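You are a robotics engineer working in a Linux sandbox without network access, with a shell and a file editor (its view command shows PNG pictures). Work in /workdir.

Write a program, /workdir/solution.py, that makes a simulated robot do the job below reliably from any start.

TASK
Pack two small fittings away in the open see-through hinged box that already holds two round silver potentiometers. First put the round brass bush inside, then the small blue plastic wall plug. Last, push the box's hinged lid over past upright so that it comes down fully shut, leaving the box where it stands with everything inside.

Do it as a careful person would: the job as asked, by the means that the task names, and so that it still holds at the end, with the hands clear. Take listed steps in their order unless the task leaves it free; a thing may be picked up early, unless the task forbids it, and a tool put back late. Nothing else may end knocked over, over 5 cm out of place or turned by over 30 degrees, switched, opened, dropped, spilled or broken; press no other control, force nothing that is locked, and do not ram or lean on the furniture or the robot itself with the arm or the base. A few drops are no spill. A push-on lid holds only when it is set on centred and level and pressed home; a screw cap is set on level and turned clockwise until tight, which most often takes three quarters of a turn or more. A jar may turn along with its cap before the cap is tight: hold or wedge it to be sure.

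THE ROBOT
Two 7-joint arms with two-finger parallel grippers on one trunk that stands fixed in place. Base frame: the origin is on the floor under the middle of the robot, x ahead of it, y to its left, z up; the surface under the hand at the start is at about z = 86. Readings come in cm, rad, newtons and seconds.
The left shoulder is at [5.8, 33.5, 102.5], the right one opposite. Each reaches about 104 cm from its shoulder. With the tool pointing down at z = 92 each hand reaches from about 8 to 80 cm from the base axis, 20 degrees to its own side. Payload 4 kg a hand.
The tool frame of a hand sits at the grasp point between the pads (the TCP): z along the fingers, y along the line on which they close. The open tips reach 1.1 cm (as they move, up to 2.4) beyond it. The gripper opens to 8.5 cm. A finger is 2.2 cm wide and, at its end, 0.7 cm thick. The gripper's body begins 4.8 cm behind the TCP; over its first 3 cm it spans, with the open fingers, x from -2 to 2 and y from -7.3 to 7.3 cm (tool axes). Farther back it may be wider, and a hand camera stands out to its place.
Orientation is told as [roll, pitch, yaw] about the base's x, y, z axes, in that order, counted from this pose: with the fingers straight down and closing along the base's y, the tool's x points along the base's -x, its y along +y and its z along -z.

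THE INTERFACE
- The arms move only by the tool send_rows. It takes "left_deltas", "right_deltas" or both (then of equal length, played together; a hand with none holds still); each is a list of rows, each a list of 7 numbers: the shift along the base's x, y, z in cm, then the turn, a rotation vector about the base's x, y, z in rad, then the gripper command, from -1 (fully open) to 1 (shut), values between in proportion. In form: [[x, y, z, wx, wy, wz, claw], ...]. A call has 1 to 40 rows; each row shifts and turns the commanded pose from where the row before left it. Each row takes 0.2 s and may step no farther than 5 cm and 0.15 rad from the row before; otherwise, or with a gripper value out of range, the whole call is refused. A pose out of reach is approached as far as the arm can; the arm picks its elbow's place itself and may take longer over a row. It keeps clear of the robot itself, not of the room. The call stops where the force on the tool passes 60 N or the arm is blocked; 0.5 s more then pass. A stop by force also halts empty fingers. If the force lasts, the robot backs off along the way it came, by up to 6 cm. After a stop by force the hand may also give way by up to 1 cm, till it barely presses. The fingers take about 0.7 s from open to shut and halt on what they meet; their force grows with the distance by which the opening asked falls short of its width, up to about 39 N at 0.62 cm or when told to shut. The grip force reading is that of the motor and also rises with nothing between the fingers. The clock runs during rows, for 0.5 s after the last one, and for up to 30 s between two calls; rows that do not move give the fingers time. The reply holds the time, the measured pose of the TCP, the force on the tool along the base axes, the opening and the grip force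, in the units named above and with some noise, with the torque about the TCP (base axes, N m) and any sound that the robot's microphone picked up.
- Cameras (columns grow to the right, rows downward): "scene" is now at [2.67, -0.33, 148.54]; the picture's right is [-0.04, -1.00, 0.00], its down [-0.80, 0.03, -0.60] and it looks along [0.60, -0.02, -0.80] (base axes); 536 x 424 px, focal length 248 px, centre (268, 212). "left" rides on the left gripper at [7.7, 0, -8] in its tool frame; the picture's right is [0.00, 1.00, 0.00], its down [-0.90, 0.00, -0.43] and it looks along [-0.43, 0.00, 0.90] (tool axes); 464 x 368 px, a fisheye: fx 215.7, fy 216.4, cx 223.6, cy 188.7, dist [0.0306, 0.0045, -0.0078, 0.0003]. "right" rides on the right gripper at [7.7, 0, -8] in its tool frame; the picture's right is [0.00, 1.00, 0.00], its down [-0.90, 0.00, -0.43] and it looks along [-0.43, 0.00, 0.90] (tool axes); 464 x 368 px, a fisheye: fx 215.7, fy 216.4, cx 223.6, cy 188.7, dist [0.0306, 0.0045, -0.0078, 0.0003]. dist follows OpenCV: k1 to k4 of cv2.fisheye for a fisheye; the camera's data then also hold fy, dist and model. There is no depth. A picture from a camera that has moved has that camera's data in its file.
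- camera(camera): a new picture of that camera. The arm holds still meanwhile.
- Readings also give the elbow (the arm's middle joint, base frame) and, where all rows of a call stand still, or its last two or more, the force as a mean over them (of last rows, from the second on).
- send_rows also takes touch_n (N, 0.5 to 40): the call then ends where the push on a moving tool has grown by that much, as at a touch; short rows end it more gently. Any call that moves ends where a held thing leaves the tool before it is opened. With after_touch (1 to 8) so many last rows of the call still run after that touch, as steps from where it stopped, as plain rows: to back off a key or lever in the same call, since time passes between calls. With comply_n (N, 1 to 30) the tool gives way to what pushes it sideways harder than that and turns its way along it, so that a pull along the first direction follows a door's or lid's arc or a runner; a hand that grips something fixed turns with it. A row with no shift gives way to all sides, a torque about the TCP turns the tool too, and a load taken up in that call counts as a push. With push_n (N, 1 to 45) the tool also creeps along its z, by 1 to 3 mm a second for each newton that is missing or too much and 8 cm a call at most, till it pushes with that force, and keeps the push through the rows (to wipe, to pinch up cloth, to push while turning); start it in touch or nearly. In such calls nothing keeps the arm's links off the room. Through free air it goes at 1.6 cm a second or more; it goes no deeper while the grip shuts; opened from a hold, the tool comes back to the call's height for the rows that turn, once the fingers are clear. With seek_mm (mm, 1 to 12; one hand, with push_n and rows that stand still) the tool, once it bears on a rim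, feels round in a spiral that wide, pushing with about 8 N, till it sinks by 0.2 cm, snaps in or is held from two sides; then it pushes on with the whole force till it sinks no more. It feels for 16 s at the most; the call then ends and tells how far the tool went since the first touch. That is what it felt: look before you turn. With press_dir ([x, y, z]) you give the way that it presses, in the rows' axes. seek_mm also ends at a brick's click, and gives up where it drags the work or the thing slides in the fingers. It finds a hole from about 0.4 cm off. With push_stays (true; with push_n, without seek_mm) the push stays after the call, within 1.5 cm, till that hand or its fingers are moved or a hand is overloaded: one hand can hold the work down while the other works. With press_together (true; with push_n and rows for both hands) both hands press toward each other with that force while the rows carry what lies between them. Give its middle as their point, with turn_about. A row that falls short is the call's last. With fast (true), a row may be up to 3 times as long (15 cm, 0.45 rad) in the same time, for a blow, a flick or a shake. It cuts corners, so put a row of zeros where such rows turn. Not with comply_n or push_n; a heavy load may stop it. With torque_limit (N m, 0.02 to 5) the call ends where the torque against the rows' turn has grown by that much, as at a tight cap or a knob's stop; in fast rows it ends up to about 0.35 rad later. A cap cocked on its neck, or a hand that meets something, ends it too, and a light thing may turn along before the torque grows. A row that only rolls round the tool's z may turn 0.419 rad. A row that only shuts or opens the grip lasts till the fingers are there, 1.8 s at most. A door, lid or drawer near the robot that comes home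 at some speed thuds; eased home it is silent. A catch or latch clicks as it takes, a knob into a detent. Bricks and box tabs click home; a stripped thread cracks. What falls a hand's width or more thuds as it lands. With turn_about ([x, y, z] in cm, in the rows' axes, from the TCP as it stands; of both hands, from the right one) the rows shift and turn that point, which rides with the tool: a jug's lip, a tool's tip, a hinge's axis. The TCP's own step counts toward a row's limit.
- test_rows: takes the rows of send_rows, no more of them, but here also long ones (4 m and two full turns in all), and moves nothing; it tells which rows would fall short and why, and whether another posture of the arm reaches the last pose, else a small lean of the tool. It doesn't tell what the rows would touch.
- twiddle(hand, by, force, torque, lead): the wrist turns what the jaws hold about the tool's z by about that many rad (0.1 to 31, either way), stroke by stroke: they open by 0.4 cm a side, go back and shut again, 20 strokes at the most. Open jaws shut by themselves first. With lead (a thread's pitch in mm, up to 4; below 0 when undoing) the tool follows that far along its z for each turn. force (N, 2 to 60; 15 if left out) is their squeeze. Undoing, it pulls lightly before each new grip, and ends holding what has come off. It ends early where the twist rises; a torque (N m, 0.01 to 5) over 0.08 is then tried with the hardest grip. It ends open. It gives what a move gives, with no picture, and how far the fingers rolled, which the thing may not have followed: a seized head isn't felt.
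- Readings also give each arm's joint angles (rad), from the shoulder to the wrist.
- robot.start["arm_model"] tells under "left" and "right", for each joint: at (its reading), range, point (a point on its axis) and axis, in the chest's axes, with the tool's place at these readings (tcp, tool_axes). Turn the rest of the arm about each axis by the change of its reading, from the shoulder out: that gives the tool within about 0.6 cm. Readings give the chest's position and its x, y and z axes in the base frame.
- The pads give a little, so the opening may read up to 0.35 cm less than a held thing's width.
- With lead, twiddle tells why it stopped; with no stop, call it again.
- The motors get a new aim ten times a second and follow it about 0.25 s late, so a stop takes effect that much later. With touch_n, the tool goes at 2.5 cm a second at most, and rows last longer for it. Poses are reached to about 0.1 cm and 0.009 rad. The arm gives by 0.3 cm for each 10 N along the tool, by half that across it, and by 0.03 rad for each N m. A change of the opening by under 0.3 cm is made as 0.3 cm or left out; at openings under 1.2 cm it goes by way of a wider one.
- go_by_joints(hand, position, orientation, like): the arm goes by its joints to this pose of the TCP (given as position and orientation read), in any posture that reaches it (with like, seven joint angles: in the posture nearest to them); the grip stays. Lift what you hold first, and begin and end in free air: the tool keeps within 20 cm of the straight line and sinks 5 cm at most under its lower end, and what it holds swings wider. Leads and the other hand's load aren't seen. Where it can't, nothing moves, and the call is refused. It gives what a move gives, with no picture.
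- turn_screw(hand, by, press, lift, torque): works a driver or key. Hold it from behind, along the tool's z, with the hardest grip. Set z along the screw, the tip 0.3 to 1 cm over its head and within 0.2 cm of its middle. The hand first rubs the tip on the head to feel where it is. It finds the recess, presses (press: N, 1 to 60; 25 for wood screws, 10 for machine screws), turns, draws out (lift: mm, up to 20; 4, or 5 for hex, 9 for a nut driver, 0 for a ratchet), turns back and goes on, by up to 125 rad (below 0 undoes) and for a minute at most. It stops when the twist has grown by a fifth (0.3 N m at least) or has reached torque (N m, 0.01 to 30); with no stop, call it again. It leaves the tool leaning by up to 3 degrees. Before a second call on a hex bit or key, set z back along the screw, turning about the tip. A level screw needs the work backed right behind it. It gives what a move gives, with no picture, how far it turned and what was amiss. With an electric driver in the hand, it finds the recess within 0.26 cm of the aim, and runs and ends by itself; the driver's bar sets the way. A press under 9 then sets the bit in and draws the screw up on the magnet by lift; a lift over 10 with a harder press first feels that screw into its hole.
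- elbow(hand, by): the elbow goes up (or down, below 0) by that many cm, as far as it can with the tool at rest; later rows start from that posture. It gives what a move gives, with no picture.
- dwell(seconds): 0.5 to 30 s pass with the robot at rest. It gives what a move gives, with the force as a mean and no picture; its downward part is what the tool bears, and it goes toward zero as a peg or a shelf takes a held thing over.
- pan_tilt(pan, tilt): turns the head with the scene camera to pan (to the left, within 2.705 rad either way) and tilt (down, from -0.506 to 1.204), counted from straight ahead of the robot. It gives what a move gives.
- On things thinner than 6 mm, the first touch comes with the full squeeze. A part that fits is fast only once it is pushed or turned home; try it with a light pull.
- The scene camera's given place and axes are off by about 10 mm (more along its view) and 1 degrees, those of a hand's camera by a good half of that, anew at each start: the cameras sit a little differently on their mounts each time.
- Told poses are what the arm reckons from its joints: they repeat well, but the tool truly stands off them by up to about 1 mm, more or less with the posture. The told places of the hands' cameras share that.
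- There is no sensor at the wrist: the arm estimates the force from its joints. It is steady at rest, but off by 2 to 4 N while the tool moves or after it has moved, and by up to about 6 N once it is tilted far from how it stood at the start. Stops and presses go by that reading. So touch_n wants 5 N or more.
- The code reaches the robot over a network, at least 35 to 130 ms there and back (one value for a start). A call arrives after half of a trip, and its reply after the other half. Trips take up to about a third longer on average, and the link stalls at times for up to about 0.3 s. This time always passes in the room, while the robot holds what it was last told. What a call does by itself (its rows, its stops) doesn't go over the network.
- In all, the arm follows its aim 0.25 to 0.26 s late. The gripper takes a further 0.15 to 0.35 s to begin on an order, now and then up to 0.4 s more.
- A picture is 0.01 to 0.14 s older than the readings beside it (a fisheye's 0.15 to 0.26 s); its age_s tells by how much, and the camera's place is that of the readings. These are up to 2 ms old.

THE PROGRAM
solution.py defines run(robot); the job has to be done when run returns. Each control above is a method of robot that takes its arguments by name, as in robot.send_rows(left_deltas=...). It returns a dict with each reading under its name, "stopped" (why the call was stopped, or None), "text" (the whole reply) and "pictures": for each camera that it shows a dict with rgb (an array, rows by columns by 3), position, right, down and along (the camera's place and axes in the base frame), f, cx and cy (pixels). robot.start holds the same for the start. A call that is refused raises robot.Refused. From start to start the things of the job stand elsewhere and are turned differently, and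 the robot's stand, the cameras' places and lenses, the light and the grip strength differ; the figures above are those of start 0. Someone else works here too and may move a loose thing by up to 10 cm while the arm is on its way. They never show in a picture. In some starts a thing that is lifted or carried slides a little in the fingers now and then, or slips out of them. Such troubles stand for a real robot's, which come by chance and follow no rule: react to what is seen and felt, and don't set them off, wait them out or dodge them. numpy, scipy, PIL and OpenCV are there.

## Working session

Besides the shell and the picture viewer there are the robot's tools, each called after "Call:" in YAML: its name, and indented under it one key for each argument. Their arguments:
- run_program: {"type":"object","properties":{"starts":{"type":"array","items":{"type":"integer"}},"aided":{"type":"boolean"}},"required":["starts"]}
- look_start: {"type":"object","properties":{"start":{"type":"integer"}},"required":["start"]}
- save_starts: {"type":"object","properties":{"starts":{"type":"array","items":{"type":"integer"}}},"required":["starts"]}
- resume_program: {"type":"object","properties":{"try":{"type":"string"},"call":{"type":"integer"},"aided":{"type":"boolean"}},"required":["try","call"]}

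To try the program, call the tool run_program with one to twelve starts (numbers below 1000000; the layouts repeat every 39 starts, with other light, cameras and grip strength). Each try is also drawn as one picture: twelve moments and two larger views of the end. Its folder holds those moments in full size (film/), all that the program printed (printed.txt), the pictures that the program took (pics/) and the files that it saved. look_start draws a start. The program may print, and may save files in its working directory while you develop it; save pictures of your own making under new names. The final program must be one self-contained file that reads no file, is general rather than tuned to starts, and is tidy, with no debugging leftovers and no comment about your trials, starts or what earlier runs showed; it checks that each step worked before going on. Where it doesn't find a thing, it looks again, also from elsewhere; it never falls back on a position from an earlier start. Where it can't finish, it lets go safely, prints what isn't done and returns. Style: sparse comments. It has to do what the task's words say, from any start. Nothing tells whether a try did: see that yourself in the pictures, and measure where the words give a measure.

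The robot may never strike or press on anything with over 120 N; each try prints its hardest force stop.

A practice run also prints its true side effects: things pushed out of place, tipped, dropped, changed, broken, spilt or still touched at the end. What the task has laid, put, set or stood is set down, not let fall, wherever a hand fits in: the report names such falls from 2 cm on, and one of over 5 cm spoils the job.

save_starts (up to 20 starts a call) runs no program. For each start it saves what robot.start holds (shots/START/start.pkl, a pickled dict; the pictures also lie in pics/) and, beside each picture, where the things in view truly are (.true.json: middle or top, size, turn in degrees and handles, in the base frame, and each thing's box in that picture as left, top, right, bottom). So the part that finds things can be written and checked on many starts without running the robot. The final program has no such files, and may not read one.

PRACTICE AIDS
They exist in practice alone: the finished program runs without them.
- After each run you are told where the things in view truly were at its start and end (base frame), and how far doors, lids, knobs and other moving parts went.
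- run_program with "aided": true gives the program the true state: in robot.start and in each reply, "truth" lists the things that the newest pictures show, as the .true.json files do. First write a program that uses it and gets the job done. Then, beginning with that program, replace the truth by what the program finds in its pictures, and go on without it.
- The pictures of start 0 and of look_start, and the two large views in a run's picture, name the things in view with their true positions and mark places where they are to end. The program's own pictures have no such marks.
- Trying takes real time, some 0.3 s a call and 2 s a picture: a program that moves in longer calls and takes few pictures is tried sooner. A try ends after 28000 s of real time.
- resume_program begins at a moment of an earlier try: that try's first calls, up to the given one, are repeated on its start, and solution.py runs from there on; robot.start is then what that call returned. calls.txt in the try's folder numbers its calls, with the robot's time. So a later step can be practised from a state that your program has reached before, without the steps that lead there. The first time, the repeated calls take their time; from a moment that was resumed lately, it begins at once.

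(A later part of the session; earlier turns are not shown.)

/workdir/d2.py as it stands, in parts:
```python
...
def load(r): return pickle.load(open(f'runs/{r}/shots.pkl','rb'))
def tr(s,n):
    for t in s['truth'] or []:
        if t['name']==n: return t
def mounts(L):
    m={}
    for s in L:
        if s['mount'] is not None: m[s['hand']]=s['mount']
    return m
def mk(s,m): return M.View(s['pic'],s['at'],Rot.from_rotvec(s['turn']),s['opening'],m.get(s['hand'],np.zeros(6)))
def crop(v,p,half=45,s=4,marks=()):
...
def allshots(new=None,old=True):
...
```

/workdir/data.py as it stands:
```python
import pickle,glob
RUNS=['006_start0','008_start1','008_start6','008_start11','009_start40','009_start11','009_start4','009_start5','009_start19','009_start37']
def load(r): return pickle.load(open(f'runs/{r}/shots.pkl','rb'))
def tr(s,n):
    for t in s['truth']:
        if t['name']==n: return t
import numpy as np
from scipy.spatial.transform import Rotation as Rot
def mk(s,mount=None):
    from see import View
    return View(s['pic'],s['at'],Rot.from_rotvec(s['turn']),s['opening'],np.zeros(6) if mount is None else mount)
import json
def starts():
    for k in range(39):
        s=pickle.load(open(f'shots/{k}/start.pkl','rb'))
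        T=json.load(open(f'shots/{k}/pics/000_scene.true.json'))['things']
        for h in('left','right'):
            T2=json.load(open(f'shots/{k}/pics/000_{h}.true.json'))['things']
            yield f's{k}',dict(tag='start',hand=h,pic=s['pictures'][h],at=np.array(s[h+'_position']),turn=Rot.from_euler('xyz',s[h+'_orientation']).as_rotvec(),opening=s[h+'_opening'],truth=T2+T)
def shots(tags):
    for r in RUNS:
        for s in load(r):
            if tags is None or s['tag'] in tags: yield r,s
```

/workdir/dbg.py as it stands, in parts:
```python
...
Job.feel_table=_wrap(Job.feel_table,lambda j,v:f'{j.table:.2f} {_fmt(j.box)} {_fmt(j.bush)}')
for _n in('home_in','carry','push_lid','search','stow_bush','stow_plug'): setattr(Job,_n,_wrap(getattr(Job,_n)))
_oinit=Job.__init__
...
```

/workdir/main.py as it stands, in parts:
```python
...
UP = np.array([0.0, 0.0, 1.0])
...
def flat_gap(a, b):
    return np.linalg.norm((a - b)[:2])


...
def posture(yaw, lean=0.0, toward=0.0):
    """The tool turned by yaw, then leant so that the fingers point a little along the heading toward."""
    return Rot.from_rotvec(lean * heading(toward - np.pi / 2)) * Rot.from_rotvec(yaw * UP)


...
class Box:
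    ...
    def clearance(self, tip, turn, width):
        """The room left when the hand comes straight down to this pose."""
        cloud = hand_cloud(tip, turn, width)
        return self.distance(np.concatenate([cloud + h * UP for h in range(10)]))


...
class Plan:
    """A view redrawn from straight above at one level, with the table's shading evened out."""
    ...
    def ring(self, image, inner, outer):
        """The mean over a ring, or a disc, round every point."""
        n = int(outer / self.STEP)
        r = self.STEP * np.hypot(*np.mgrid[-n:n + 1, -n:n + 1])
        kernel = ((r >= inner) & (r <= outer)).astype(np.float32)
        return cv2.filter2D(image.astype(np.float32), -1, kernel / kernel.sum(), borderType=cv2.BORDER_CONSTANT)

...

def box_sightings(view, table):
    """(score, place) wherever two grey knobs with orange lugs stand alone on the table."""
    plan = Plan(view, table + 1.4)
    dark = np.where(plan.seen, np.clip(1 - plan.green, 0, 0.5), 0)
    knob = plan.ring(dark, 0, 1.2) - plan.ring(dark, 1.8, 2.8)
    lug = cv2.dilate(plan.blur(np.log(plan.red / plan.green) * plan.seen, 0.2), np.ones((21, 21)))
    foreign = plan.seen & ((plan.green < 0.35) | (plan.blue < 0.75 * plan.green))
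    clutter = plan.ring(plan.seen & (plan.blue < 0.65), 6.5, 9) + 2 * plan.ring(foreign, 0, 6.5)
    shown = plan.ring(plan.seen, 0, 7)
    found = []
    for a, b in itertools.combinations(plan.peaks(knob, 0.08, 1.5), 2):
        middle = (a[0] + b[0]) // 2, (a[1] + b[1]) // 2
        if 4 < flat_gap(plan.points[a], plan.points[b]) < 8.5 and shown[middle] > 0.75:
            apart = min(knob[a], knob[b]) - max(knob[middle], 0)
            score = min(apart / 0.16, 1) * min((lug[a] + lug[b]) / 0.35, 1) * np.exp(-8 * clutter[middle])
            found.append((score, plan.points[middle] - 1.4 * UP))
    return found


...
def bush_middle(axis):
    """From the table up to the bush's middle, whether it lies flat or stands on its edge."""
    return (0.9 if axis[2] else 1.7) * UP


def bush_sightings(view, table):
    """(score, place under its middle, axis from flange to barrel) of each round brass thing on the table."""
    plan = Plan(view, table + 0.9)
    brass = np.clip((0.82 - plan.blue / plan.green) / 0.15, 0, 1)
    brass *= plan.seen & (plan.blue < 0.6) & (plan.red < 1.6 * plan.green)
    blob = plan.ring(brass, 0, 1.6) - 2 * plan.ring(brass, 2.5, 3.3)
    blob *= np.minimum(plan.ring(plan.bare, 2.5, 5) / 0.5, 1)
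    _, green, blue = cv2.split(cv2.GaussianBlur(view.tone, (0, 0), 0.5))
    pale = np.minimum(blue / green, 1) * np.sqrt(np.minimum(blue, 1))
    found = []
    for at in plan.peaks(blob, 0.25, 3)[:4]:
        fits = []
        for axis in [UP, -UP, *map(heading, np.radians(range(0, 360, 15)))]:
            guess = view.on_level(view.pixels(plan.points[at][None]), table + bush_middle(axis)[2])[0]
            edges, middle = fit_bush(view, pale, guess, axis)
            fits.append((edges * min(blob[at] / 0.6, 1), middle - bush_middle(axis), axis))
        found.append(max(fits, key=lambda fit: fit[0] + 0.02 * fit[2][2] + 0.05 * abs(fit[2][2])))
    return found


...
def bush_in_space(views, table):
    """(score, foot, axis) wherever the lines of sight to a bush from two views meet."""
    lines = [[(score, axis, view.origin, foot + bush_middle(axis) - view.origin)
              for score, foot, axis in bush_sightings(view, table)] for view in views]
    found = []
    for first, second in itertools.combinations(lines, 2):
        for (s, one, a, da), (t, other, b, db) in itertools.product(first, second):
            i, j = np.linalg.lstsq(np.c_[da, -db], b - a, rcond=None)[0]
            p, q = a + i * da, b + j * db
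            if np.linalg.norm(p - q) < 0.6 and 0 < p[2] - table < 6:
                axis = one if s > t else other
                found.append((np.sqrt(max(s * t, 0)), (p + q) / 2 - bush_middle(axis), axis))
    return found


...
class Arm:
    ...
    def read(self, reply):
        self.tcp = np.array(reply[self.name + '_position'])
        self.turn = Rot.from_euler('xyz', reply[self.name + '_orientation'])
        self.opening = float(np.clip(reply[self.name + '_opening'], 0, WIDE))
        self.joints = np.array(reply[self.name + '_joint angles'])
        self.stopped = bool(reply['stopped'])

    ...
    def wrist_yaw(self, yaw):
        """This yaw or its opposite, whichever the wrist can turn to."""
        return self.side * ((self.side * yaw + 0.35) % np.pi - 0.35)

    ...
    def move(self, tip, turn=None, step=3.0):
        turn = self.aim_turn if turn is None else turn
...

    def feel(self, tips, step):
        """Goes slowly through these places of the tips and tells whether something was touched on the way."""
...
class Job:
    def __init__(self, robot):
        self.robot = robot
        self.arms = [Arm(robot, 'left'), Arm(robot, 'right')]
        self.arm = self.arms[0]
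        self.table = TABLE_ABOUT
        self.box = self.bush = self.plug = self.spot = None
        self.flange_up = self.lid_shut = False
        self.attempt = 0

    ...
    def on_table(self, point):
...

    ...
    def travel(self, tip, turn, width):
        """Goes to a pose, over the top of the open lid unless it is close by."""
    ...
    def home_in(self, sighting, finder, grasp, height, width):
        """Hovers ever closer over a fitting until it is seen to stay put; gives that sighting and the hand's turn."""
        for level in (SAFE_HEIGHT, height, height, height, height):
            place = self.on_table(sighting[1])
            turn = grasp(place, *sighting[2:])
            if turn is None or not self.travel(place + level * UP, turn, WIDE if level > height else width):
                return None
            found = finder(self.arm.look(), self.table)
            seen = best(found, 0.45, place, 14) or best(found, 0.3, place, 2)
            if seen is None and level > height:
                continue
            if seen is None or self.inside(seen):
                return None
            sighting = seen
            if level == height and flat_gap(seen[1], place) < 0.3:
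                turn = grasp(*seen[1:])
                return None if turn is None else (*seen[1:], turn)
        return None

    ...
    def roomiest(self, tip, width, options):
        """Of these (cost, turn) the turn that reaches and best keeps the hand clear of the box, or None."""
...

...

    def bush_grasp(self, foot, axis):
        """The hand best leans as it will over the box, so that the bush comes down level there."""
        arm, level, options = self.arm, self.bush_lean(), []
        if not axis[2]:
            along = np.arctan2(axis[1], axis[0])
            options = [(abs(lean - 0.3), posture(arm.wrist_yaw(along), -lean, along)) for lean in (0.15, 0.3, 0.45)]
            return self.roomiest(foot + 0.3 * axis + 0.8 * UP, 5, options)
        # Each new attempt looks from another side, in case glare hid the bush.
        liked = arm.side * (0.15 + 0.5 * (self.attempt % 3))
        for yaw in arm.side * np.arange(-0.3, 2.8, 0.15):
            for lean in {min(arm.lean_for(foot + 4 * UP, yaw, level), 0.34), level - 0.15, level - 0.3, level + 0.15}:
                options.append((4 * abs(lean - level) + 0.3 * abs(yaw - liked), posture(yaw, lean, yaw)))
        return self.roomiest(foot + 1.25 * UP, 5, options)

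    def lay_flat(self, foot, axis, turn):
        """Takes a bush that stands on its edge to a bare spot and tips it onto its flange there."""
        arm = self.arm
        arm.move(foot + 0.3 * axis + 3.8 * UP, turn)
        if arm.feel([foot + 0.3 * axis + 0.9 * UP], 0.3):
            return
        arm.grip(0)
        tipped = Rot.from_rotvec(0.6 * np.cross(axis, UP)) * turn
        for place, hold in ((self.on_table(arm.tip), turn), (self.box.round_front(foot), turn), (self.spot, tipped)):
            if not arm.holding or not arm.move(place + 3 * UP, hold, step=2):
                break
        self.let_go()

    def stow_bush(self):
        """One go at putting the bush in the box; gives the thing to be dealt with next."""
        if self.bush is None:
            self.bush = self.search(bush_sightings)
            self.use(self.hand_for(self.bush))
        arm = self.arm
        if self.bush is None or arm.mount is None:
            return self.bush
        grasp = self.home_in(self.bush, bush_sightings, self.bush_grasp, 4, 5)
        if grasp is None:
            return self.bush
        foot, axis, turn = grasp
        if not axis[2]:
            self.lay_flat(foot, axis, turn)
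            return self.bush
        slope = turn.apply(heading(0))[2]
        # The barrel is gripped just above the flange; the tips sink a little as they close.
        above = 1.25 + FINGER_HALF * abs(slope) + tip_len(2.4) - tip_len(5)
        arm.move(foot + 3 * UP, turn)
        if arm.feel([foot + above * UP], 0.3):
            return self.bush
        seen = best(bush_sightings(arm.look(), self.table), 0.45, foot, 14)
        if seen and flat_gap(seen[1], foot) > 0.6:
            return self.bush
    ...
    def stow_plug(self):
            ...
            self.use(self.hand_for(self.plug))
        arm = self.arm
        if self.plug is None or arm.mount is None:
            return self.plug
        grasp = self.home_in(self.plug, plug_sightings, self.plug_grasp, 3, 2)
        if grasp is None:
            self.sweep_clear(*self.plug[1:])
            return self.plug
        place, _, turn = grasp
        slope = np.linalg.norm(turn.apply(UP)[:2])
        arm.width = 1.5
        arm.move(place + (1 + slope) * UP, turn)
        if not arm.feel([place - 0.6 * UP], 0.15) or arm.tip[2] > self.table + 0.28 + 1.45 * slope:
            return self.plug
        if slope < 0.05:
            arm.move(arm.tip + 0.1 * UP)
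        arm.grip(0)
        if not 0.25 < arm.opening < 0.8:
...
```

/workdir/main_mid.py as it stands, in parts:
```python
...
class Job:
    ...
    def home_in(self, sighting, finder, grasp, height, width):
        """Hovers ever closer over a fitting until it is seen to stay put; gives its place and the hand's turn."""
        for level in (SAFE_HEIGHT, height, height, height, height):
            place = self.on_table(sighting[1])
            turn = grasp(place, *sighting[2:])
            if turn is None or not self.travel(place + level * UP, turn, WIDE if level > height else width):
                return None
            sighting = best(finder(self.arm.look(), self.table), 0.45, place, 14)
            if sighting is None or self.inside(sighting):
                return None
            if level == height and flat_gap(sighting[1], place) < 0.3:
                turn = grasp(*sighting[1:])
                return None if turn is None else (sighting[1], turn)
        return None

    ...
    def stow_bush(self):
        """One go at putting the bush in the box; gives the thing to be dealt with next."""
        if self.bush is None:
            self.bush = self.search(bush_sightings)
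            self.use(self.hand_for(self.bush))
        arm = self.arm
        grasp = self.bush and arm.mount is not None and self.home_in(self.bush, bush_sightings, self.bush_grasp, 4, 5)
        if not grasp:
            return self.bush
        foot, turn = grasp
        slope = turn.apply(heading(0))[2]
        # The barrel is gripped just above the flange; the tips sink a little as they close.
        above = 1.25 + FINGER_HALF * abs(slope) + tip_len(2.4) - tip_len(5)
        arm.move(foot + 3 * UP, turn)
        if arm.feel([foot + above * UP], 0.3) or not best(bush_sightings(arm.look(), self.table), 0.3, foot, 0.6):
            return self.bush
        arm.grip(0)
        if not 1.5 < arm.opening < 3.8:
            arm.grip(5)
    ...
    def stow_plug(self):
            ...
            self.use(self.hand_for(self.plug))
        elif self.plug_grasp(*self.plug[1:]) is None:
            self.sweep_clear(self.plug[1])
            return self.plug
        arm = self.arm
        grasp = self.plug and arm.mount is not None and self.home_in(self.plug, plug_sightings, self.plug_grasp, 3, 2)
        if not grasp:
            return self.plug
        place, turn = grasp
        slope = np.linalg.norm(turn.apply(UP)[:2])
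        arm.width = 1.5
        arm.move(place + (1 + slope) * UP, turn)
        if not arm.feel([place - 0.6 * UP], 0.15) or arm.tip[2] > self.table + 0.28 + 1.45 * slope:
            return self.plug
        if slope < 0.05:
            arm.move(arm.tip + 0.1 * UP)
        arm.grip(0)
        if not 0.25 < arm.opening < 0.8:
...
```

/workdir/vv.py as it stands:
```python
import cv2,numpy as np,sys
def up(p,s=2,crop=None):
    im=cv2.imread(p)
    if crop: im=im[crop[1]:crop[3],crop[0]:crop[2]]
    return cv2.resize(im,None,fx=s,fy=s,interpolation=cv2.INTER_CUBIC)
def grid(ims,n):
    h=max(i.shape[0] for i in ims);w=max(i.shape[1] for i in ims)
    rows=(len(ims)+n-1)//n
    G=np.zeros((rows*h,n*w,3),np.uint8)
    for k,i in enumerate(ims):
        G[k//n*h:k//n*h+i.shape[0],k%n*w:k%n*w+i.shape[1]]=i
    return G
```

```bash
cd /workdir && cut -c1-200 runs/014_start23/printed.txt | head -5; cat > e9.py <<'EOF'
from d2 import *
import sys
for r in sys.argv[1:]:
    L=load(r); print(r)
    for k,s in enumerate(L[:10]):
        v=mk(s,{}); b=tr(s,'clear parts box')
        S=M.box_sightings(v,86.0)
        print(k,s['hand'],[(round(float(a),2),np.round(p[:2],1).tolist()) for a,p in sorted(S,key=lambda x:-x[0])[:3]], b and b['centre'])
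EOF
python e9.py 014_start23 015_start26 016_start29
```

```text
Stopped: the box was not found.
Not done: the bush is not in the box, the wall plug is not in the box, the lid is not shut.
........................................................................................................................................................................................................
014_start23
0 left [(0.44, [49.0, -2.2]), (0.44, [51.2, -0.4]), (0.39, [49.4, 1.0])] [52.0, -2.0, 87.8]
1 right [(0.51, [52.4, -1.8]), (0.51, [50.0, -0.3]), (0.46, [49.7, -3.6])] [52.0, -2.0, 87.8]
2 left [(0.49, [48.6, -2.7]), (0.49, [50.2, -1.3]), (0.45, [48.7, 0.6])] [52.0, -2.0, 87.8]
3 right [(0.53, [48.7, -3.1]), (0.44, [51.1, -1.9]), (0.19, [64.9, -37.3])] [52.0, -2.0, 87.8]
4 left [(0.34, [48.3, 64.0]), (0.32, [46.4, 64.0]), (0.21, [44.4, 64.2])] [52.0, -2.0, 87.8]
5 right [(0.4, [64.6, -61.3]), (0.26, [64.8, -45.7]), (0.21, [65.4, -51.5])] [52.0, -2.0, 87.8]
6 left [(0.27, [51.6, -1.5]), (0.25, [49.1, 0.3]), (0.15, [49.4, -2.9])] [52.0, -2.0, 87.8]
7 right [(0.31, [50.1, 0.0]), (0.3, [51.4, -1.9]), (0.3, [50.1, -3.1])] [52.0, -2.0, 87.8]
8 left [(0.5, [49.7, -2.0]), (0.5, [51.8, -0.3]), (0.48, [49.7, 1.3])] [52.0, -2.0, 87.8]
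9 right [(0.61, [52.1, -2.0]), (0.6, [50.0, -0.5]), (0.54, [49.7, -3.9])] [52.0, -2.0, 87.8]
015_start26
0 left [(0.24, [61.2, 4.4]), (0.24, [62.2, 4.3]), (0.19, [59.7, 6.2])] [62.0, 3.0, 87.8]
1 right [(0.49, [86.8, -33.0]), (0.27, [59.7, 1.6]), (0.27, [58.2, 3.3])] [62.0, 3.0, 87.8]
2 left [(0.3, [61.0, 3.4]), (0.29, [58.4, 2.2]), (0.28, [59.5, 5.6])] [62.0, 3.0, 87.8]
3 right [(0.3, [59.8, 2.1]), (0.3, [58.6, 3.9]), (0.27, [57.2, 0.6])] [62.0, 3.0, 87.8]
4 left [(0.3, [57.6, 69.3]), (0.25, [56.1, 69.3]), (0.18, [54.2, 69.3])] [62.0, 3.0, 87.8]
5 right [(0.41, [72.5, -57.2]), (0.31, [71.4, -52.5]), (0.3, [72.6, -41.9])] [62.0, 3.0, 87.8]
6 left [(0.29, [75.6, 9.3]), (0.2, [59.4, 1.9]), (0.19, [60.8, 2.4])] [62.0, 3.0, 87.8]
7 right [(0.21, [59.5, 1.9]), (0.19, [57.0, 0.4]), (0.15, [58.0, 3.6])] [62.0, 3.0, 87.8]
8 left [(0.73, [102.7, 23.3]), (0.54, [61.2, 4.6]), (0.52, [59.1, 2.9])] [62.0, 3.0, 87.8]
9 right [(0.62, [61.0, 1.9]), (0.62, [58.5, 3.2]), (0.59, [58.5, 0.1])] [62.0, 3.0, 87.8]
016_start29
0 left [(0.27, [60.6, 4.1]), (0.24, [58.3, 2.8]), (0.24, [59.1, 5.8])] [62.0, 3.0, 87.8]
1 right [(0.52, [87.0, -32.4]), (0.25, [87.5, -43.0]), (0.24, [87.3, -41.5])] [62.0, 3.0, 87.8]
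2 left [(0.32, [60.3, 3.1]), (0.31, [59.1, 5.2]), (0.31, [58.1, 1.7])] [62.0, 3.0, 87.8]
3 right [(0.26, [60.5, 3.4]), (0.26, [59.2, 5.1]), (0.26, [61.7, 3.6])] [62.0, 3.0, 87.8]
4 left [(0.26, [74.4, 15.4]), (0.13, [56.0, 48.5]), (0.13, [56.1, 48.4])] [62.0, 3.0, 87.8]
5 right [(0.32, [71.5, -50.7]), (0.23, [72.5, -55.5]), (0.21, [71.8, -48.6])] [62.0, 3.0, 87.8]
6 left [(0.2, [75.4, 9.0]), (0.19, [58.8, 5.4]), (0.16, [75.9, 25.8])] [62.0, 3.0, 87.8]
7 right [(0.16, [58.7, 1.9]), (0.14, [60.2, 3.4]), (0.14, [61.7, 3.6])] [62.0, 3.0, 87.8]
8 left [(0.59, [60.5, 4.6]), (0.58, [58.4, 2.9]), (0.55, [101.6, 24.7])] [62.0, 3.0, 87.8]
9 right [(0.46, [61.5, 3.6]), (0.45, [59.0, 5.1]), (0.42, [59.0, 1.8])] [62.0, 3.0, 87.8]
```

```bash
cd /workdir && cat > e10.py <<'EOF'
from d2 import *
for p in sorted(glob.glob('runs/01[0-3]*/shots.pkl')):
    r=p.split('/')[1]; L=load(r)
    for n in('brass guide bush','blue wall plug'):
        last=None
        for k,s in enumerate(L):
            t=tr(s,n)
            if not t: continue
            c=np.array(t['centre'])
            if last is not None and np.linalg.norm(c-last)>0.5:
                tags=[x['tag'].split('<')[0] for x in L[lk:k+1]]
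                if tags[-1] not in('carry',) and not(tags[-1]=='inspect' and tags[0]!='inspect'):
                    print(r,n[-4:],lk,k,tags,last,c,'dist before',[round(float(np.linalg.norm(x['at']-last)),1) for x in L[:k+1]][-8:])
                break
            last=c;lk=k
EOF
python e10.py
```

```text
010_start7 bush 5 6 ['home_in', 'home_in'] [51.  13.  86.9] [57.9  9.5 86.9] dist before [29.4, 46.9, 26.7, 18.7, 14.1, 12.2, 5.2]
011_start16 bush 5 6 ['home_in', 'home_in'] [61.  13.  86.9] [67.  10.4 86.9] dist before [33.1, 49.3, 26.8, 18.5, 14.1, 12.2, 5.1]
011_start21 bush 5 6 ['home_in', 'home_in'] [56.   8.  86.9] [63.6  9.4 86.9] dist before [33.3, 44.0, 26.0, 18.3, 13.7, 12.2, 5.1]
011_start3 bush 5 6 ['home_in', 'home_in'] [56.  23.  86.9] [47.1 24.6 86.9] dist before [28.3, 56.3, 26.5, 18.4, 14.0, 12.2, 5.2]
011_start9 bush 5 6 ['home_in', 'home_in'] [66.  13.  86.9] [75.3 16.5 86.9] dist before [35.8, 51.2, 26.0, 18.3, 13.7, 12.2, 5.1]
013_start24 plug 11 12 ['home_in', 'home_in'] [ 64.  -13.3  86.2] [ 55.2 -11.6  86.2] dist before [34.0, 31.9, 31.6, 17.5, 31.2, 27.6, 12.8, 5.2]
013_start27 plug 17 18 ['home_in', 'home_in'] [ 54.  -13.3  86.2] [ 59.8 -20.   86.2] dist before [26.3, 23.7, 23.3, 17.4, 31.1, 27.5, 12.8, 5.1]
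013_start29 plug 11 12 ['home_in', 'home_in'] [ 59.  -13.3  86.2] [62.7 -6.8 86.2] dist before [33.9, 31.8, 31.5, 17.5, 31.1, 27.5, 12.7, 5.1]
```

```bash
cd /workdir && python - <<'EOF'
s=open('main.py').read()
def rep(a,b,n=1):
    global s
    assert s.count(a)==n,(a,s.count(a))
    s=s.replace(a,b)
rep('''    brass = np.clip((0.82 - plan.blue / plan.green) / 0.15, 0, 1)
    brass *= plan.seen & (plan.blue < 0.6) & (plan.red < 1.6 * plan.green)
    blob = plan.ring(brass, 0, 1.6) - 2 * plan.ring(brass, 2.5, 3.3)
    blob *= np.minimum(plan.ring(plan.bare, 2.5, 5) / 0.5, 1)
''','''    blob = brass_blobs(plan)
''')
rep('''def box_sightings(view, table):
    """(score, place) wherever two grey knobs with orange lugs stand alone on the table."""
    plan = Plan(view, table + 1.4)
''','''def brass_blobs(plan):
    """How much each place looks like the middle of a lone brass disc."""
    brass = np.clip((0.82 - plan.blue / plan.green) / 0.15, 0, 1)
    brass *= plan.seen & (plan.blue < 0.6) & (plan.red < 1.6 * plan.green)
    blob = plan.ring(brass, 0, 1.6) - 2 * plan.ring(brass, 2.5, 3.3)
    return blob * np.minimum(plan.ring(plan.bare, 2.5, 5) / 0.5, 1)


def box_sightings(view, table):
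    """(score, place) wherever two grey knobs with orange lugs stand with nothing but the bush near them."""
    plan = Plan(view, table + 1.4)
    plan.seen &= plan.ring(brass_blobs(plan) > 0.35, 0, 1.8) < 0.001
''')
open('main.py','w').write(s)
EOF
python e9.py 014_start23 015_start26 016_start29 | grep -v "^[4-9]"; sed -n 1,40p e3.py
```

```text
014_start23
0 left [(0.96, [51.2, -0.4]), (0.36, [47.8, 43.0]), (0.36, [46.4, 43.0])] [52.0, -2.0, 87.8]
1 right [(1.0, [52.4, -1.8]), (0.42, [69.7, -38.1]), (0.38, [65.6, -38.6])] [52.0, -2.0, 87.8]
2 left [(0.97, [50.2, -1.5]), (0.33, [43.3, 8.9]), (0.14, [63.6, -24.6])] [52.0, -2.0, 87.8]
3 right [(1.0, [50.4, -1.9]), (0.19, [64.9, -37.3]), (0.05, [63.9, -31.2])] [52.0, -2.0, 87.8]
015_start26
0 left [(0.96, [61.9, 4.4]), (0.17, [74.2, 32.2]), (0.15, [80.1, -4.1])] [62.0, 3.0, 87.8]
1 right [(0.99, [60.9, 1.8]), (0.99, [59.5, 1.6]), (0.49, [86.8, -33.0])] [62.0, 3.0, 87.8]
2 left [(0.98, [61.0, 3.4]), (0.04, [76.0, 8.9]), (0.01, [77.0, 10.9])] [62.0, 3.0, 87.8]
3 right [(0.99, [59.6, 2.1]), (0.03, [72.5, -19.2]), (0.02, [73.0, -18.6])] [62.0, 3.0, 87.8]
016_start29
0 left [(0.95, [61.2, 4.1]), (0.21, [57.3, 48.5]), (0.21, [55.9, 48.4])] [62.0, 3.0, 87.8]
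1 right [(0.97, [61.5, 3.6]), (0.96, [60.2, 3.3]), (0.52, [87.0, -32.4])] [62.0, 3.0, 87.8]
2 left [(1.0, [60.3, 3.2]), (0.04, [75.3, 8.3]), (0.02, [76.7, 10.7])] [62.0, 3.0, 87.8]
3 right [(0.97, [60.2, 3.4]), (0.97, [61.4, 3.4]), (0.01, [87.7, -9.5])] [62.0, 3.0, 87.8]
from d2 import *
import sys,collections
what=sys.argv[1]; name={'bush':'brass guide bush','plug':'blue wall plug'}[what]
tags=sys.argv[2:]
E=collections.defaultdict(list);miss=collections.defaultdict(list);B=[]
for r,k,tag,s,m in allshots():
    if tags and tag not in tags: continue
    w=where(s,name)
    if w in(None,'air'): continue
    t=tr(s,name); v=mk(s,m); c=np.array(t['centre'])
    vis=v.sample(v.clear,(c+[[0,2,0],[0,-2,0],[0,0,0]])[None]).min()>.99 and np.linalg.norm(v.origin-c)<50
    S=(M.bush_sightings if what=='bush' else M.plug_sightings)(v,t['foot_top_z'][0])
    good=[g for g in S if M.flat_gap(g[1],c)<2.5]
    B+=[(round(float(g[0]),2),r,k,tuple((g[1]-c)[:2].round().tolist())) for g in S if M.flat_gap(g[1],c)>=2.5]
    if good: g=M.best(good,-9); E[tag,w].append([g[0],M.flat_gap(g[1],c)])
    elif vis: miss[tag,w].append((r,k))
for key in sorted(set(E)|set(miss)):
    e=np.array(E[key]).reshape(-1,2)
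    print(key,len(e),'score',np.percentile(e[:,0],[0,50,100]) if len(e) else '','err',np.percentile(e[:,1],[50,90,100]) if len(e) else '','missed',miss[key])
print(sorted(B)[::-1][:8])
```

```bash
cd /workdir && cat > e11.py <<'EOF'
from d2 import *
import main_v2 as V
G=[];B=[];B2=[]
for r,k,tag,s,m in allshots(old=False):
    if not tag.startswith('look') or k>9: continue
    b=tr(s,'clear parts box') or tr(load(r)[0],'clear parts box')
    v=mk(s,{}); c=np.array(b['centre'])
    S=M.box_sightings(v,86.0)
    if k<2: G.append((round(float(max([a for a,p in S if M.flat_gap(p,c)<3.5],default=0)),2),r,k))
    B+=[(round(float(a),2),r,k,p[:2].round().tolist()) for a,p in S if M.flat_gap(p,c)>=3.5]
    B2+=[(round(float(a),2),r,k) for a,p in V.box_sightings(v,86.0) if M.flat_gap(p,c)>=3.5]
print(sorted(G)[:8]);print(sorted(B)[::-1][:8]);print(sorted(B2)[::-1][:8])
EOF
python e11.py; cat main.py dbg.py > solution.py
```

```text
[(0.0, '010_start2', 1), (0.0, '011_start20', 1), (0.0, '011_start3', 1), (0.0, '012_start25', 1), (0.51, '011_start8', 1), (0.84, '013_start24', 0), (0.88, '011_start12', 1), (0.88, '012_start24', 0)]
[(0.73, '015_start26', 8, [103.0, 23.0]), (0.64, '011_start8', 1, [64.0, -47.0]), (0.58, '013_start29', 1, [87.0, -31.0]), (0.55, '016_start29', 8, [102.0, 25.0]), (0.54, '012_start22', 1, [81.0, 5.0]), (0.52, '016_start29', 8, [102.0, 23.0]), (0.52, '016_start29', 1, [87.0, -32.0]), (0.51, '010_start2', 1, [88.0, -28.0])]
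[(0.73, '015_start26', 8), (0.64, '011_start8', 1), (0.62, '015_start26', 9), (0.59, '015_start26', 9), (0.58, '016_start29', 8), (0.58, '013_start29', 1), (0.55, '016_start29', 8), (0.54, '016_start29', 8)]
```

Call:
resume_program:
  try: "012_start23"
  call: 38
  aided: true

```text
start 23: the program ran to its end; ended at 373 s after 134 calls; force stops 0; side effects: none; picture: runs/017_start23/film.png
truly, at the start (base frame, cm): brass guide bush middle [51.0, 13.0, 86.9], turned -90.0 degrees; clear parts box middle [52.0, -2.0, 87.8], turned -90.0 degrees; blue wall plug middle [49.0, -18.3, 86.2], turned -90.0 degrees; clear box lid middle [56.8, -2.0, 92.5], turned to 120.0 degrees (shut 0.0, open 120.0); volume potentiometer middle [52.0, 1.2, 87.3], turned -90.0 degrees; tester switch middle [63.9, 14.6, 88.0], turned to -12.0 degrees (shut -12.0, open 12.0); volume potentiometer middle [52.0, -5.1, 87.3], turned -74.0 degrees; router switch middle [68.6, -3.0, 98.9], turned to -12.0 degrees (shut -12.0, open 12.0); tape hook middle [44.3, 40.2, 87.2], slid to -0.0 (shut 0.0, open 4.5); router battery middle [72.5, -3.0, 105.0], turned -90.0 degrees; coil tester middle [69.0, 19.0, 88.1], turned -90.0 degrees; mahogany chip middle [65.0, 29.0, 86.5], turned -75.0 degrees; cream spare pickup middle [69.5, 10.5, 87.0], turned 2.0 degrees; small tape measure middle [46.5, 43.4, 87.3], turned -90.0 degrees; white spare pickup middle [69.5, 6.5, 87.0], turned -3.0 degrees; router motor middle [72.5, -3.0, 96.1], slid to -0.0 (shut 0.0, open 2.2)
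truly, at the end (base frame, cm): brass guide bush middle [47.3, -1.7, 87.7], turned -89.0 degrees; clear parts box middle [52.0, -2.0, 87.8], turned -90.0 degrees; blue wall plug middle [49.0, -18.3, 86.2], turned -90.0 degrees; clear box lid middle [56.8, -2.0, 92.5], turned to 120.0 degrees (shut 0.0, open 120.0); tape hook middle [44.3, 40.2, 87.2], slid to -0.0 (shut 0.0, open 4.5); small tape measure middle [46.5, 43.4, 87.3], turned -90.0 degrees; long clamp handle middle [30.3, 67.7, 101.5], turned to -100.0 degrees (shut -540.0, open 1440.0); vice jaw middle [32.1, 47.0, 81.2], slid to -0.0 (shut 0.0, open 10.0); tapered maple offcut middle [60.6, 52.0, 86.3], turned -90.0 degrees; long clamp head middle [31.1, 67.0, 94.7], slid to 0.0 (shut -4.0, open 3.9); mahogany chip middle [65.0, 29.0, 86.5], turned -75.0 degrees; maple chip middle [62.5, -54.0, 86.5], turned -71.0 degrees; vice handle middle [32.0, 46.2, 76.7], turned to -0.0 degrees (shut 0.0, open 4500.0); maple brace middle [69.2, -43.0, 86.9], turned -90.0 degrees; black marker pen middle [64.7, 53.1, 86.7], turned -91.0 degrees; long clamp jaw middle [29.6, 68.1, 91.1], slid to -0.05 (shut -0.3, open 0.8)
truly, parts that move: clear box lid turns from 0 (shut) to 120 (open) degrees: 120 at the start, 120 to 120 on the way, 120 at the end; tester switch turns from -12 (shut) to 12 (open) degrees: -12 at the start, -12 to -12 on the way, -12 at the end; router switch turns from -12 (shut) to 12 (open) degrees: -12 at the start, -12 to -12 on the way, -12 at the end; tape hook slides from 0 (shut) to 45 (open) mm: -0 at the start, -0 to -0 on the way, -0 at the end; router motor slides from 0 (shut) to 22 (open) mm: -0 at the start, -0 to -0 on the way, -0 at the end; potentiometer shaft turns from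 0 (shut) to 300 (open) degrees: -0 at the start, -0 to -0 on the way, -0 at the end; potentiometer shaft turns from 0 (shut) to 300 (open) degrees: -0 at the start, -0 to -0 on the way, -0 at the end; router bit turns from 0 (shut) to 360 (open) degrees: -0 at the start, -0 to -0 on the way, -0 at the end
............................................................................................................................................................................................................................................................................................................................................................................................................................................................................................................................................................................................................................................................................................................................................................................................................................................................................................................................................................................................................................................................................................................................................................................................................................................................................................................................................................................................................................................................................................................................................................................................................................................................................................................................................................................................................................................................................................................................................................................................................................................................................................................................................................................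.......................................................................................................................................................................................................................................................................................................................................................................................................................
```

Call:
resume_program:
  try: "012_start29"
  call: 38
  aided: true

```text
start 29: the program ran to its end; ended at 379 s after 135 calls; force stops 0; side effects: none; picture: runs/018_start29/film.png
truly, at the start (base frame, cm): brass guide bush middle [61.0, 18.0, 86.9], turned -90.0 degrees; clear parts box middle [62.0, 3.0, 87.8], turned -90.0 degrees; blue wall plug middle [59.0, -13.3, 86.2], turned -90.0 degrees; clear box lid middle [66.8, 3.0, 92.5], turned to 120.0 degrees (shut 0.0, open 120.0); volume potentiometer middle [62.0, 6.2, 87.3], turned -90.0 degrees; volume potentiometer middle [62.0, -0.1, 87.3], turned -74.0 degrees; tester switch middle [73.9, 19.6, 88.0], turned to -12.0 degrees (shut -12.0, open 12.0); tape hook middle [54.3, 45.2, 87.2], slid to -0.0 (shut 0.0, open 4.5); router switch middle [78.6, 2.0, 98.9], turned to -12.0 degrees (shut -12.0, open 12.0); small tape measure middle [56.5, 48.4, 87.3], turned -90.0 degrees; router battery middle [82.5, 2.0, 105.0], turned -90.0 degrees; coil tester middle [79.0, 24.0, 88.1], turned -90.0 degrees; cream spare pickup middle [79.5, 15.5, 87.0], turned 2.0 degrees; mahogany chip middle [75.0, 34.0, 86.5], turned -75.0 degrees; white spare pickup middle [79.5, 11.5, 87.0], turned -3.0 degrees; router motor middle [82.5, 2.0, 96.1], slid to -0.0 (shut 0.0, open 2.2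)
truly, at the end (base frame, cm): brass guide bush middle [57.3, 3.5, 87.7], turned -89.0 degrees; clear parts box middle [62.0, 3.0, 87.8], turned -90.0 degrees; blue wall plug middle [59.0, -13.3, 86.2], turned -90.0 degrees; clear box lid middle [66.8, 3.0, 92.5], turned to 120.0 degrees (shut 0.0, open 120.0); small tape measure middle [56.5, 48.4, 87.3], turned -90.0 degrees; vice jaw middle [42.1, 52.0, 81.2], slid to -0.0 (shut 0.0, open 10.0); vice handle middle [42.0, 51.2, 76.7], turned to -0.0 degrees (shut 0.0, open 4500.0); maple chip middle [72.5, -49.0, 86.5], turned -71.0 degrees; mahogany chip middle [75.0, 34.0, 86.5], turned -75.0 degrees; tapered maple offcut middle [70.6, 57.0, 86.3], turned -90.0 degrees
truly, parts that move: clear box lid turns from 0 (shut) to 120 (open) degrees: 120 at the start, 120 to 120 on the way, 120 at the end; tester switch turns from -12 (shut) to 12 (open) degrees: -12 at the start, -12 to -12 on the way, -12 at the end; tape hook slides from 0 (shut) to 45 (open) mm: -0 at the start, -0 to -0 on the way, -0 at the end; router switch turns from -12 (shut) to 12 (open) degrees: -12 at the start, -12 to -12 on the way, -12 at the end; router motor slides from 0 (shut) to 22 (open) mm: -0 at the start, -0 to -0 on the way, -0 at the end; potentiometer shaft turns from 0 (shut) to 300 (open) degrees: -0 at the start, -0 to -0 on the way, -0 at the end; potentiometer shaft turns from 0 (shut) to 300 (open) degrees: -0 at the start, -0 to -0 on the way, -0 at the end; router bit turns from 0 (shut) to 360 (open) degrees: -0 at the start, -0 to -0 on the way, -0 at the end
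................................................................................................................................................................................................................................................................................................................................................................................................................................................................................................................................................................................................................................................................................................................................................................................................................................................................................................................................................................................................................................................................................................................................................................................................................................................................................................................................................................................................................................................................................................................................................................................................................................................................................................................................................................................................................................................................................................................................................................................................................................................................................................................................................................................................................................................................................................................................................................................................................................................................................................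...................................................................................................
```

```bash
cd /workdir && python ev.py 017 | cut -c1-900;  python ev.py 018 | cut -c1-900
```

```text
017_start23 Ir t-0.00 t0.03 H- Ir H- Ir H- Ir H- Ir H- Ir H- Ir H- Ir H- Ir H- Ir H- Ir H- Ir H- Ir H- Ir H- Ir Stopped: no try got it in. Not done: the bush is not in the box, the wall plug is not i
018_start29 Il t0.01 t0.02 H- Il H- Il H- Il H- Il H- Il H- Il H- Il H- Il H- Il H- Il H- Il H- Il H- Il H- Il Stopped: no try got it in. Not done: the bush is not in the box, the wall plug is not i
```

```bash
cd /workdir && sed -n 1,16p runs/017_start23/printed.txt | cut -c1-220; sed -n 1,14p runs/018_start29/printed.txt | cut -c1-220; python - <<'EOF'
from d2 import *
for r in('017_start23','018_start29'):
    L=load(r); print([s['tag'].split('<')[0] for s in L[:14]])
    b=M.Box(np.array([0,0,0.]),0)
for lean in(0,0.15,0.3,0.45,0.6):
    print(lean,[round(b.clearance(np.array([u,0,0.8]),M.posture(0,-lean,np.pi),5),2) for u in(-4.7,-5,-5.3)])
EOF
```

```text
   feel<feel_table<find_box right STOP goal [39.66 -4.07 85.41] tcp [39.73 -4.06 88.46] tip h 0.05 open 0.0 [1.0, 0.0, 2.5] stopped in row 13 (right hand): the force on the tool changed by as mu 106.5 []
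   feel<feel_table<find_box right STOP goal [39.66 -4.07 85.41] tcp [39.71 -4.1  88.44] tip h 0.03 open 0.0 [0.0, -0.9, 1.1] stopped in row 6 (right hand): the force on the tool changed by as muc 109.2 []
[2] feel_table None 86.04 Box[51.14 -0.48 86.04] 0.0 None
[5] fit_mount [-0.14 -0.19  0.23  0.01  0.    0.  ] 
[5] fit_box (Box[52.04 -1.88 86.04] 0.0 [0.65 0.69 0.7  0.76]) 
[5] bush_in_space ((0.57 [47.33 -1.56 86.03] [-1.  0.  0.]) (0.54 [47.35 -1.54 86.11] [-0.97 -0.26  0.  ]) (0.55 [47.32 -1.55 85.95] [-1.  0.  0.])) 
[5] inspect  right Box[52.04 -1.88 86.04] 0.0 bush (0.57 [47.33 -1.56 86.03] [-1.  0.  0.]) plug (0.69 [ 49.02 -18.25  86.04] 1.57)
[5] lid_tint -0.00 
[5] lid_tint 0.03 
[6] home_in None 
[6] stow_bush (0.57 [47.33 -1.56 86.03] [-1.  0.  0.]) 
[9] fit_box (Box[52.09 -1.88 86.04] 0.0 [0.62 0.69 0.7  0.74]) 
[9] bush_in_space ((0.55 [47.35 -1.54 86.  ] [-1.  0.  0.]) (0.53 [47.36 -1.55 86.02] [-0.97 -0.26  0.  ]) (0.54 [47.33 -1.55 85.96] [-1.  0.  0.])) 
[9] inspect  right Box[52.09 -1.88 86.04] 0.0 bush (0.55 [47.35 -1.54 86.  ] [-1.  0.  0.]) plug (0.76 [ 49.03 -18.13  86.04] 1.57)
[10] home_in None 
[10] stow_bush (0.55 [47.35 -1.54 86.  ] [-1.  0.  0.]) 
   feel<feel_table<find_box left STOP goal [49.03  4.16 85.41] tcp [48.98  4.21 88.4 ] tip h -0.01 open 0.0 [-0.4, 0.9, 1.9] stopped in row 14 (left hand): the force on the tool changed by as muc 109.6 []
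   feel<feel_table<find_box left STOP goal [49.04  4.15 85.41] tcp [49.01  4.25 88.4 ] tip h -0.01 open 0.0 [-0.4, -0.2, 2.2] stopped in row 5 (left hand): the force on the tool changed by as much 112.2 []
[2] feel_table None 85.99 Box[61.13  4.1  85.99] 0.0 (0.77 [56.75  4.17 86.  ] [-1.  0.  0.])
[5] fit_mount [-0.2   0.06 -0.04 -0.   -0.    0.  ] 
[5] fit_box (Box[61.98  3.05 85.99] 0.0 [0.71 0.72 0.74 0.82]) 
[5] bush_in_space ((0.61 [57.27  3.45 86.03] [-1.  0.  0.]) (0.57 [57.28  3.48 85.93] [-1.  0.  0.]) (0.56 [57.3   3.47 86.08] [-0.97 -0.26  0.  ])) 
[5] inspect  left Box[61.98  3.05 85.99] 0.0 bush (0.61 [57.27  3.45 86.03] [-1.  0.  0.]) plug (0.69 [ 59.09 -13.32  85.99] 1.58)
[5] lid_tint 0.01 
[5] lid_tint 0.02 
[6] home_in None 
[6] stow_bush (0.61 [57.27  3.45 86.03] [-1.  0.  0.]) 
[9] fit_box (Box[62.03  3.   85.99] 0.0 [0.7  0.71 0.71 0.75]) 
[9] bush_in_space ((0.57 [57.29  3.45 85.95] [-1.  0.  0.]) (0.57 [57.27  3.46 85.94] [-1.  0.  0.]) (0.55 [57.29  3.46 86.01] [-1.  0.  0.])) 
[9] inspect  left Box[62.03  3.   85.99] 0.0 bush (0.57 [57.27  3.46 85.94] [-1.  0.  0.]) plug (0.66 [ 59.05 -13.3   85.99] 1.58)
['lookouts', 'lookouts', 'inspect', 'inspect', 'inspect', 'home_in', 'inspect', 'inspect', 'inspect', 'home_in', 'inspect', 'inspect', 'inspect', 'home_in']
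['lookouts', 'lookouts', 'inspect', 'inspect', 'inspect', 'home_in', 'inspect', 'inspect', 'inspect', 'home_in', 'inspect', 'inspect', 'inspect', 'home_in']
0 [np.float64(0.43), np.float64(0.73), np.float64(1.03)]
0.15 [np.float64(0.51), np.float64(0.81), np.float64(1.11)]
0.3 [np.float64(0.55), np.float64(0.85), np.float64(1.15)]
0.45 [np.float64(0.61), np.float64(0.91), np.float64(1.21)]
0.6 [np.float64(0.69), np.float64(0.99), np.float64(1.29)]
```

```bash
cd /workdir && python - <<'EOF'
from d2 import *
ims=[]
for r in('017_start23','018_start29'):
    L=load(r); m=mounts(L)
    for k in(2,3,4,5):
        s=L[k]; v=mk(s,m); c=np.array(tr(s,'brass guide bush')['centre'])
        print(r,k,s['at'],[(round(float(a),2),p.round(2).tolist(),ax.round(2).tolist()) for a,p,ax in M.bush_sightings(v,s['table'])])
        ims.append(crop(v,c,40,3))
cv2.imwrite('v/a.png',np.vstack([np.hstack(ims[:4]),np.hstack(ims[4:])]))
EOF
```

```text
017_start23 2 [ 47.86   7.56 101.62] [(0.57, [47.38, -1.57, 86.04], [-0.97, -0.26, 0.0]), (0.19, [65.73, -16.87, 86.04], [0.0, 0.0, 1.0])]
017_start23 3 [ 45.64  -9.63 104.05] [(0.57, [47.28, -1.57, 86.04], [-1.0, 0.0, 0.0]), (0.38, [34.18, -2.39, 86.04], [1.0, 0.0, 0.0])]
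017_start23 4 [51.07 -8.2  99.52] [(0.52, [47.33, -1.55, 86.04], [-1.0, 0.0, 0.0]), (0.19, [66.78, -15.98, 86.04], [0.0, 0.0, 1.0]), (0.14, [76.16, -15.91, 86.04], [0.0, 0.0, 1.0])]
017_start23 5 [46.95 -1.59 99.07] [(0.6, [48.2, -1.49, 86.04], [0.0, 0.0, 1.0]), (0.6, [48.2, -1.5, 86.04], [0.0, 0.0, 1.0]), (0.6, [48.21, -1.49, 86.04], [0.0, 0.0, 1.0]), (0.6, [48.21, -1.48, 86.04], [0.0, 0.0, 1.0])]
018_start29 2 [ 57.84  -3.89 101.55] [(0.62, [57.25, 3.47, 85.99], [-1.0, 0.0, 0.0]), (0.21, [76.64, -9.62, 85.99], [-0.26, 0.97, 0.0])]
018_start29 3 [ 55.68  13.24 103.92] [(0.6, [57.33, 3.43, 85.99], [-0.97, -0.26, 0.0]), (0.38, [44.13, 16.11, 85.99], [1.0, 0.0, 0.0]), (0.13, [83.43, -11.7, 85.99], [0.0, 0.0, 1.0]), (0.2, [43.37, 9.89, 85.99], [0.0, 0.0, 1.0])]
018_start29 4 [61.07 11.81 99.44] [(0.53, [57.29, 3.48, 85.99], [-1.0, 0.0, 0.0])]
018_start29 5 [56.92  3.47 99.02] [(0.62, [58.17, 3.48, 85.99], [0.0, 0.0, 1.0]), (0.28, [94.76, -1.66, 85.99], [-0.0, -0.0, -1.0]), (0.14, [73.31, -15.55, 85.99], [-0.0, -0.0, -1.0])]
```

View /workdir/v/a.png

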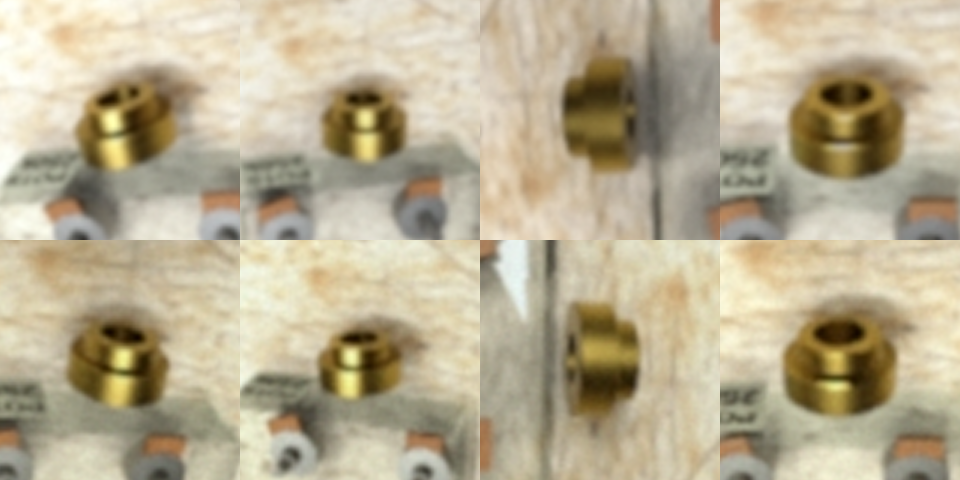

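```bash
cd /workdir && python - <<'EOF'
s=open('main.py').read()
def rep(a,b,n=1):
    global s
    assert s.count(a)==n,(a,s.count(a))
    s=s.replace(a,b)
rep('''def bush_sightings(view, table):
''','''def bush_sightings(view, table, on_edge=()):
''')
rep("for axis in [UP, -UP, *map(heading, np.radians(range(0, 360, 15)))]:","for axis in [UP, -UP, *map(heading, on_edge)]:")
rep('''    lines = [[(score, axis, view.origin, foot + bush_middle(axis) - view.origin)
              for score, foot, axis in bush_sightings(view, table)] for view in views]
''','''    lines = [[(score, axis, view.origin, foot + bush_middle(axis) - view.origin)
              for score, foot, axis in bush_sightings(view, table, np.radians(range(0, 360, 15)))] for view in views]
''')
rep('''    def bush_grasp(self, foot, axis):
''','''    def bush_grasp(self, foot, _axis):
''')
i=s.index("        if not axis[2]:\n            along"); j=s.index("        # Each new attempt")
s=s[:i]+s[j:]
rep('''    def lay_flat(self, foot, axis, turn):
''','''    def lay_flat(self, foot, axis):
''')
rep('''        arm = self.arm
        arm.move(foot + 0.3 * axis + 3.8 * UP, turn)
        if arm.feel([foot + 0.3 * axis + 0.9 * UP], 0.3):
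            return
''','''        arm, along = self.arm, np.arctan2(axis[1], axis[0])
        tip = self.on_table(foot) + 0.3 * axis + 0.9 * UP
        turn = self.roomiest(tip, 5, [(abs(lean - 0.3), posture(arm.wrist_yaw(along), -lean, along))
                                      for lean in (0.15, 0.3, 0.45)])
        if turn is None or not self.travel(tip + 3 * UP, turn, 5) or arm.feel([tip], 0.3):
            return
''')
rep('''        foot, axis, turn = grasp
        if not axis[2]:
            self.lay_flat(foot, axis, turn)
            return self.bush
''','''        foot, turn = grasp
''')
rep('''        grasp = self.home_in(self.bush, bush_sightings''','''        _, foot, axis = self.bush
        if not axis[2] and foot[2] > self.table - 0.4:
            self.lay_flat(foot, axis)
            return self.bush
        grasp = self.home_in(self.bush, bush_sightings''')
rep("        place, _, turn = grasp\n","        place, turn = grasp\n")
rep("return None if turn is None else (*seen[1:], turn)","return None if turn is None else (seen[1], turn)")
rep("gives that sighting and the hand's turn","gives its place and the hand's turn")
open('main.py','w').write(s)
EOF
awk 'length>120{print FILENAME": "FNR}' main.py; python -c "import main"; sed -i "s/'stow_bush','stow_plug'/'stow_bush','stow_plug','lay_flat'/" dbg.py; cat main.py dbg.py > solution.py
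```

```text
(no output)
```

Call:
resume_program:
  try: "012_start23"
  call: 38
  aided: true

```text
start 23: the program ran to its end; ended at 323 s after 115 calls; force stops 0; side effects: none; picture: runs/019_start23/film.png
truly, at the start (base frame, cm): brass guide bush middle [51.0, 13.0, 86.9], turned -90.0 degrees; clear parts box middle [52.0, -2.0, 87.8], turned -90.0 degrees; blue wall plug middle [49.0, -18.3, 86.2], turned -90.0 degrees; clear box lid middle [56.8, -2.0, 92.5], turned to 120.0 degrees (shut 0.0, open 120.0); volume potentiometer middle [52.0, 1.2, 87.3], turned -90.0 degrees; tester switch middle [63.9, 14.6, 88.0], turned to -12.0 degrees (shut -12.0, open 12.0); volume potentiometer middle [52.0, -5.1, 87.3], turned -74.0 degrees; router switch middle [68.6, -3.0, 98.9], turned to -12.0 degrees (shut -12.0, open 12.0); tape hook middle [44.3, 40.2, 87.2], slid to -0.0 (shut 0.0, open 4.5); router battery middle [72.5, -3.0, 105.0], turned -90.0 degrees; coil tester middle [69.0, 19.0, 88.1], turned -90.0 degrees; mahogany chip middle [65.0, 29.0, 86.5], turned -75.0 degrees; cream spare pickup middle [69.5, 10.5, 87.0], turned 2.0 degrees; small tape measure middle [46.5, 43.4, 87.3], turned -90.0 degrees; white spare pickup middle [69.5, 6.5, 87.0], turned -3.0 degrees; router motor middle [72.5, -3.0, 96.1], slid to -0.0 (shut 0.0, open 2.2)
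truly, at the end (base frame, cm): brass guide bush middle [51.0, -2.0, 87.3], turned -80.0 degrees; clear parts box middle [52.1, -2.0, 87.8], turned -90.0 degrees; blue wall plug middle [53.5, -2.0, 86.6], turned -89.0 degrees; clear box lid middle [52.0, -2.0, 89.8], turned to -0.0 degrees (shut 0.0, open 120.0); tape hook middle [44.3, 40.2, 87.2], slid to -0.0 (shut 0.0, open 4.5); small tape measure middle [46.5, 43.4, 87.3], turned -90.0 degrees; long clamp handle middle [30.3, 67.7, 101.5], turned to -100.0 degrees (shut -540.0, open 1440.0); vice jaw middle [32.1, 47.0, 81.2], slid to -0.0 (shut 0.0, open 10.0); long clamp head middle [31.1, 67.0, 94.7], slid to 0.0 (shut -4.0, open 3.9); tapered maple offcut middle [60.6, 52.0, 86.3], turned -90.0 degrees; mahogany chip middle [65.0, 29.0, 86.5], turned -75.0 degrees; maple chip middle [62.5, -54.0, 86.5], turned -71.0 degrees; maple brace middle [69.2, -43.0, 86.9], turned -90.0 degrees; vice handle middle [32.0, 46.2, 76.7], turned to -0.0 degrees (shut 0.0, open 4500.0); black marker pen middle [64.7, 53.1, 86.7], turned -91.0 degrees; long clamp jaw middle [29.6, 68.1, 91.1], slid to -0.05 (shut -0.3, open 0.8)
truly, parts that move: clear box lid turns from 0 (shut) to 120 (open) degrees: 120 at the start, -0 to 120 on the way, -0 at the end; tester switch turns from -12 (shut) to 12 (open) degrees: -12 at the start, -12 to -12 on the way, -12 at the end; router switch turns from -12 (shut) to 12 (open) degrees: -12 at the start, -12 to -12 on the way, -12 at the end; tape hook slides from 0 (shut) to 45 (open) mm: -0 at the start, -0 to -0 on the way, -0 at the end; router motor slides from 0 (shut) to 22 (open) mm: -0 at the start, -0 to -0 on the way, -0 at the end; potentiometer shaft turns from 0 (shut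) to 300 (open) degrees: -0 at the start, -0 to -0 on the way, 0 at the end; potentiometer shaft turns from 0 (shut) to 300 (open) degrees: -0 at the start, -0 to -0 on the way, 0 at the end; router bit turns from 0 (shut) to 360 (open) degrees: -0 at the start, -0 to -0 on the way, -0 at the end
......................................................................................................................................................................................................................................................................................................................................................................................................................................................................................................................................................................................................................................................................................................................................................................................................................................................................................................................................................................................................................................................................................................................................................................................................................................................................................................................................................................................................................................................................................................................................................................................................................................................................................................................................................................................................................................................................................................................................................................................................................................................................................................................................................................................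.............................................................................................................................................................................................................................................................................................................................................................................................................
```

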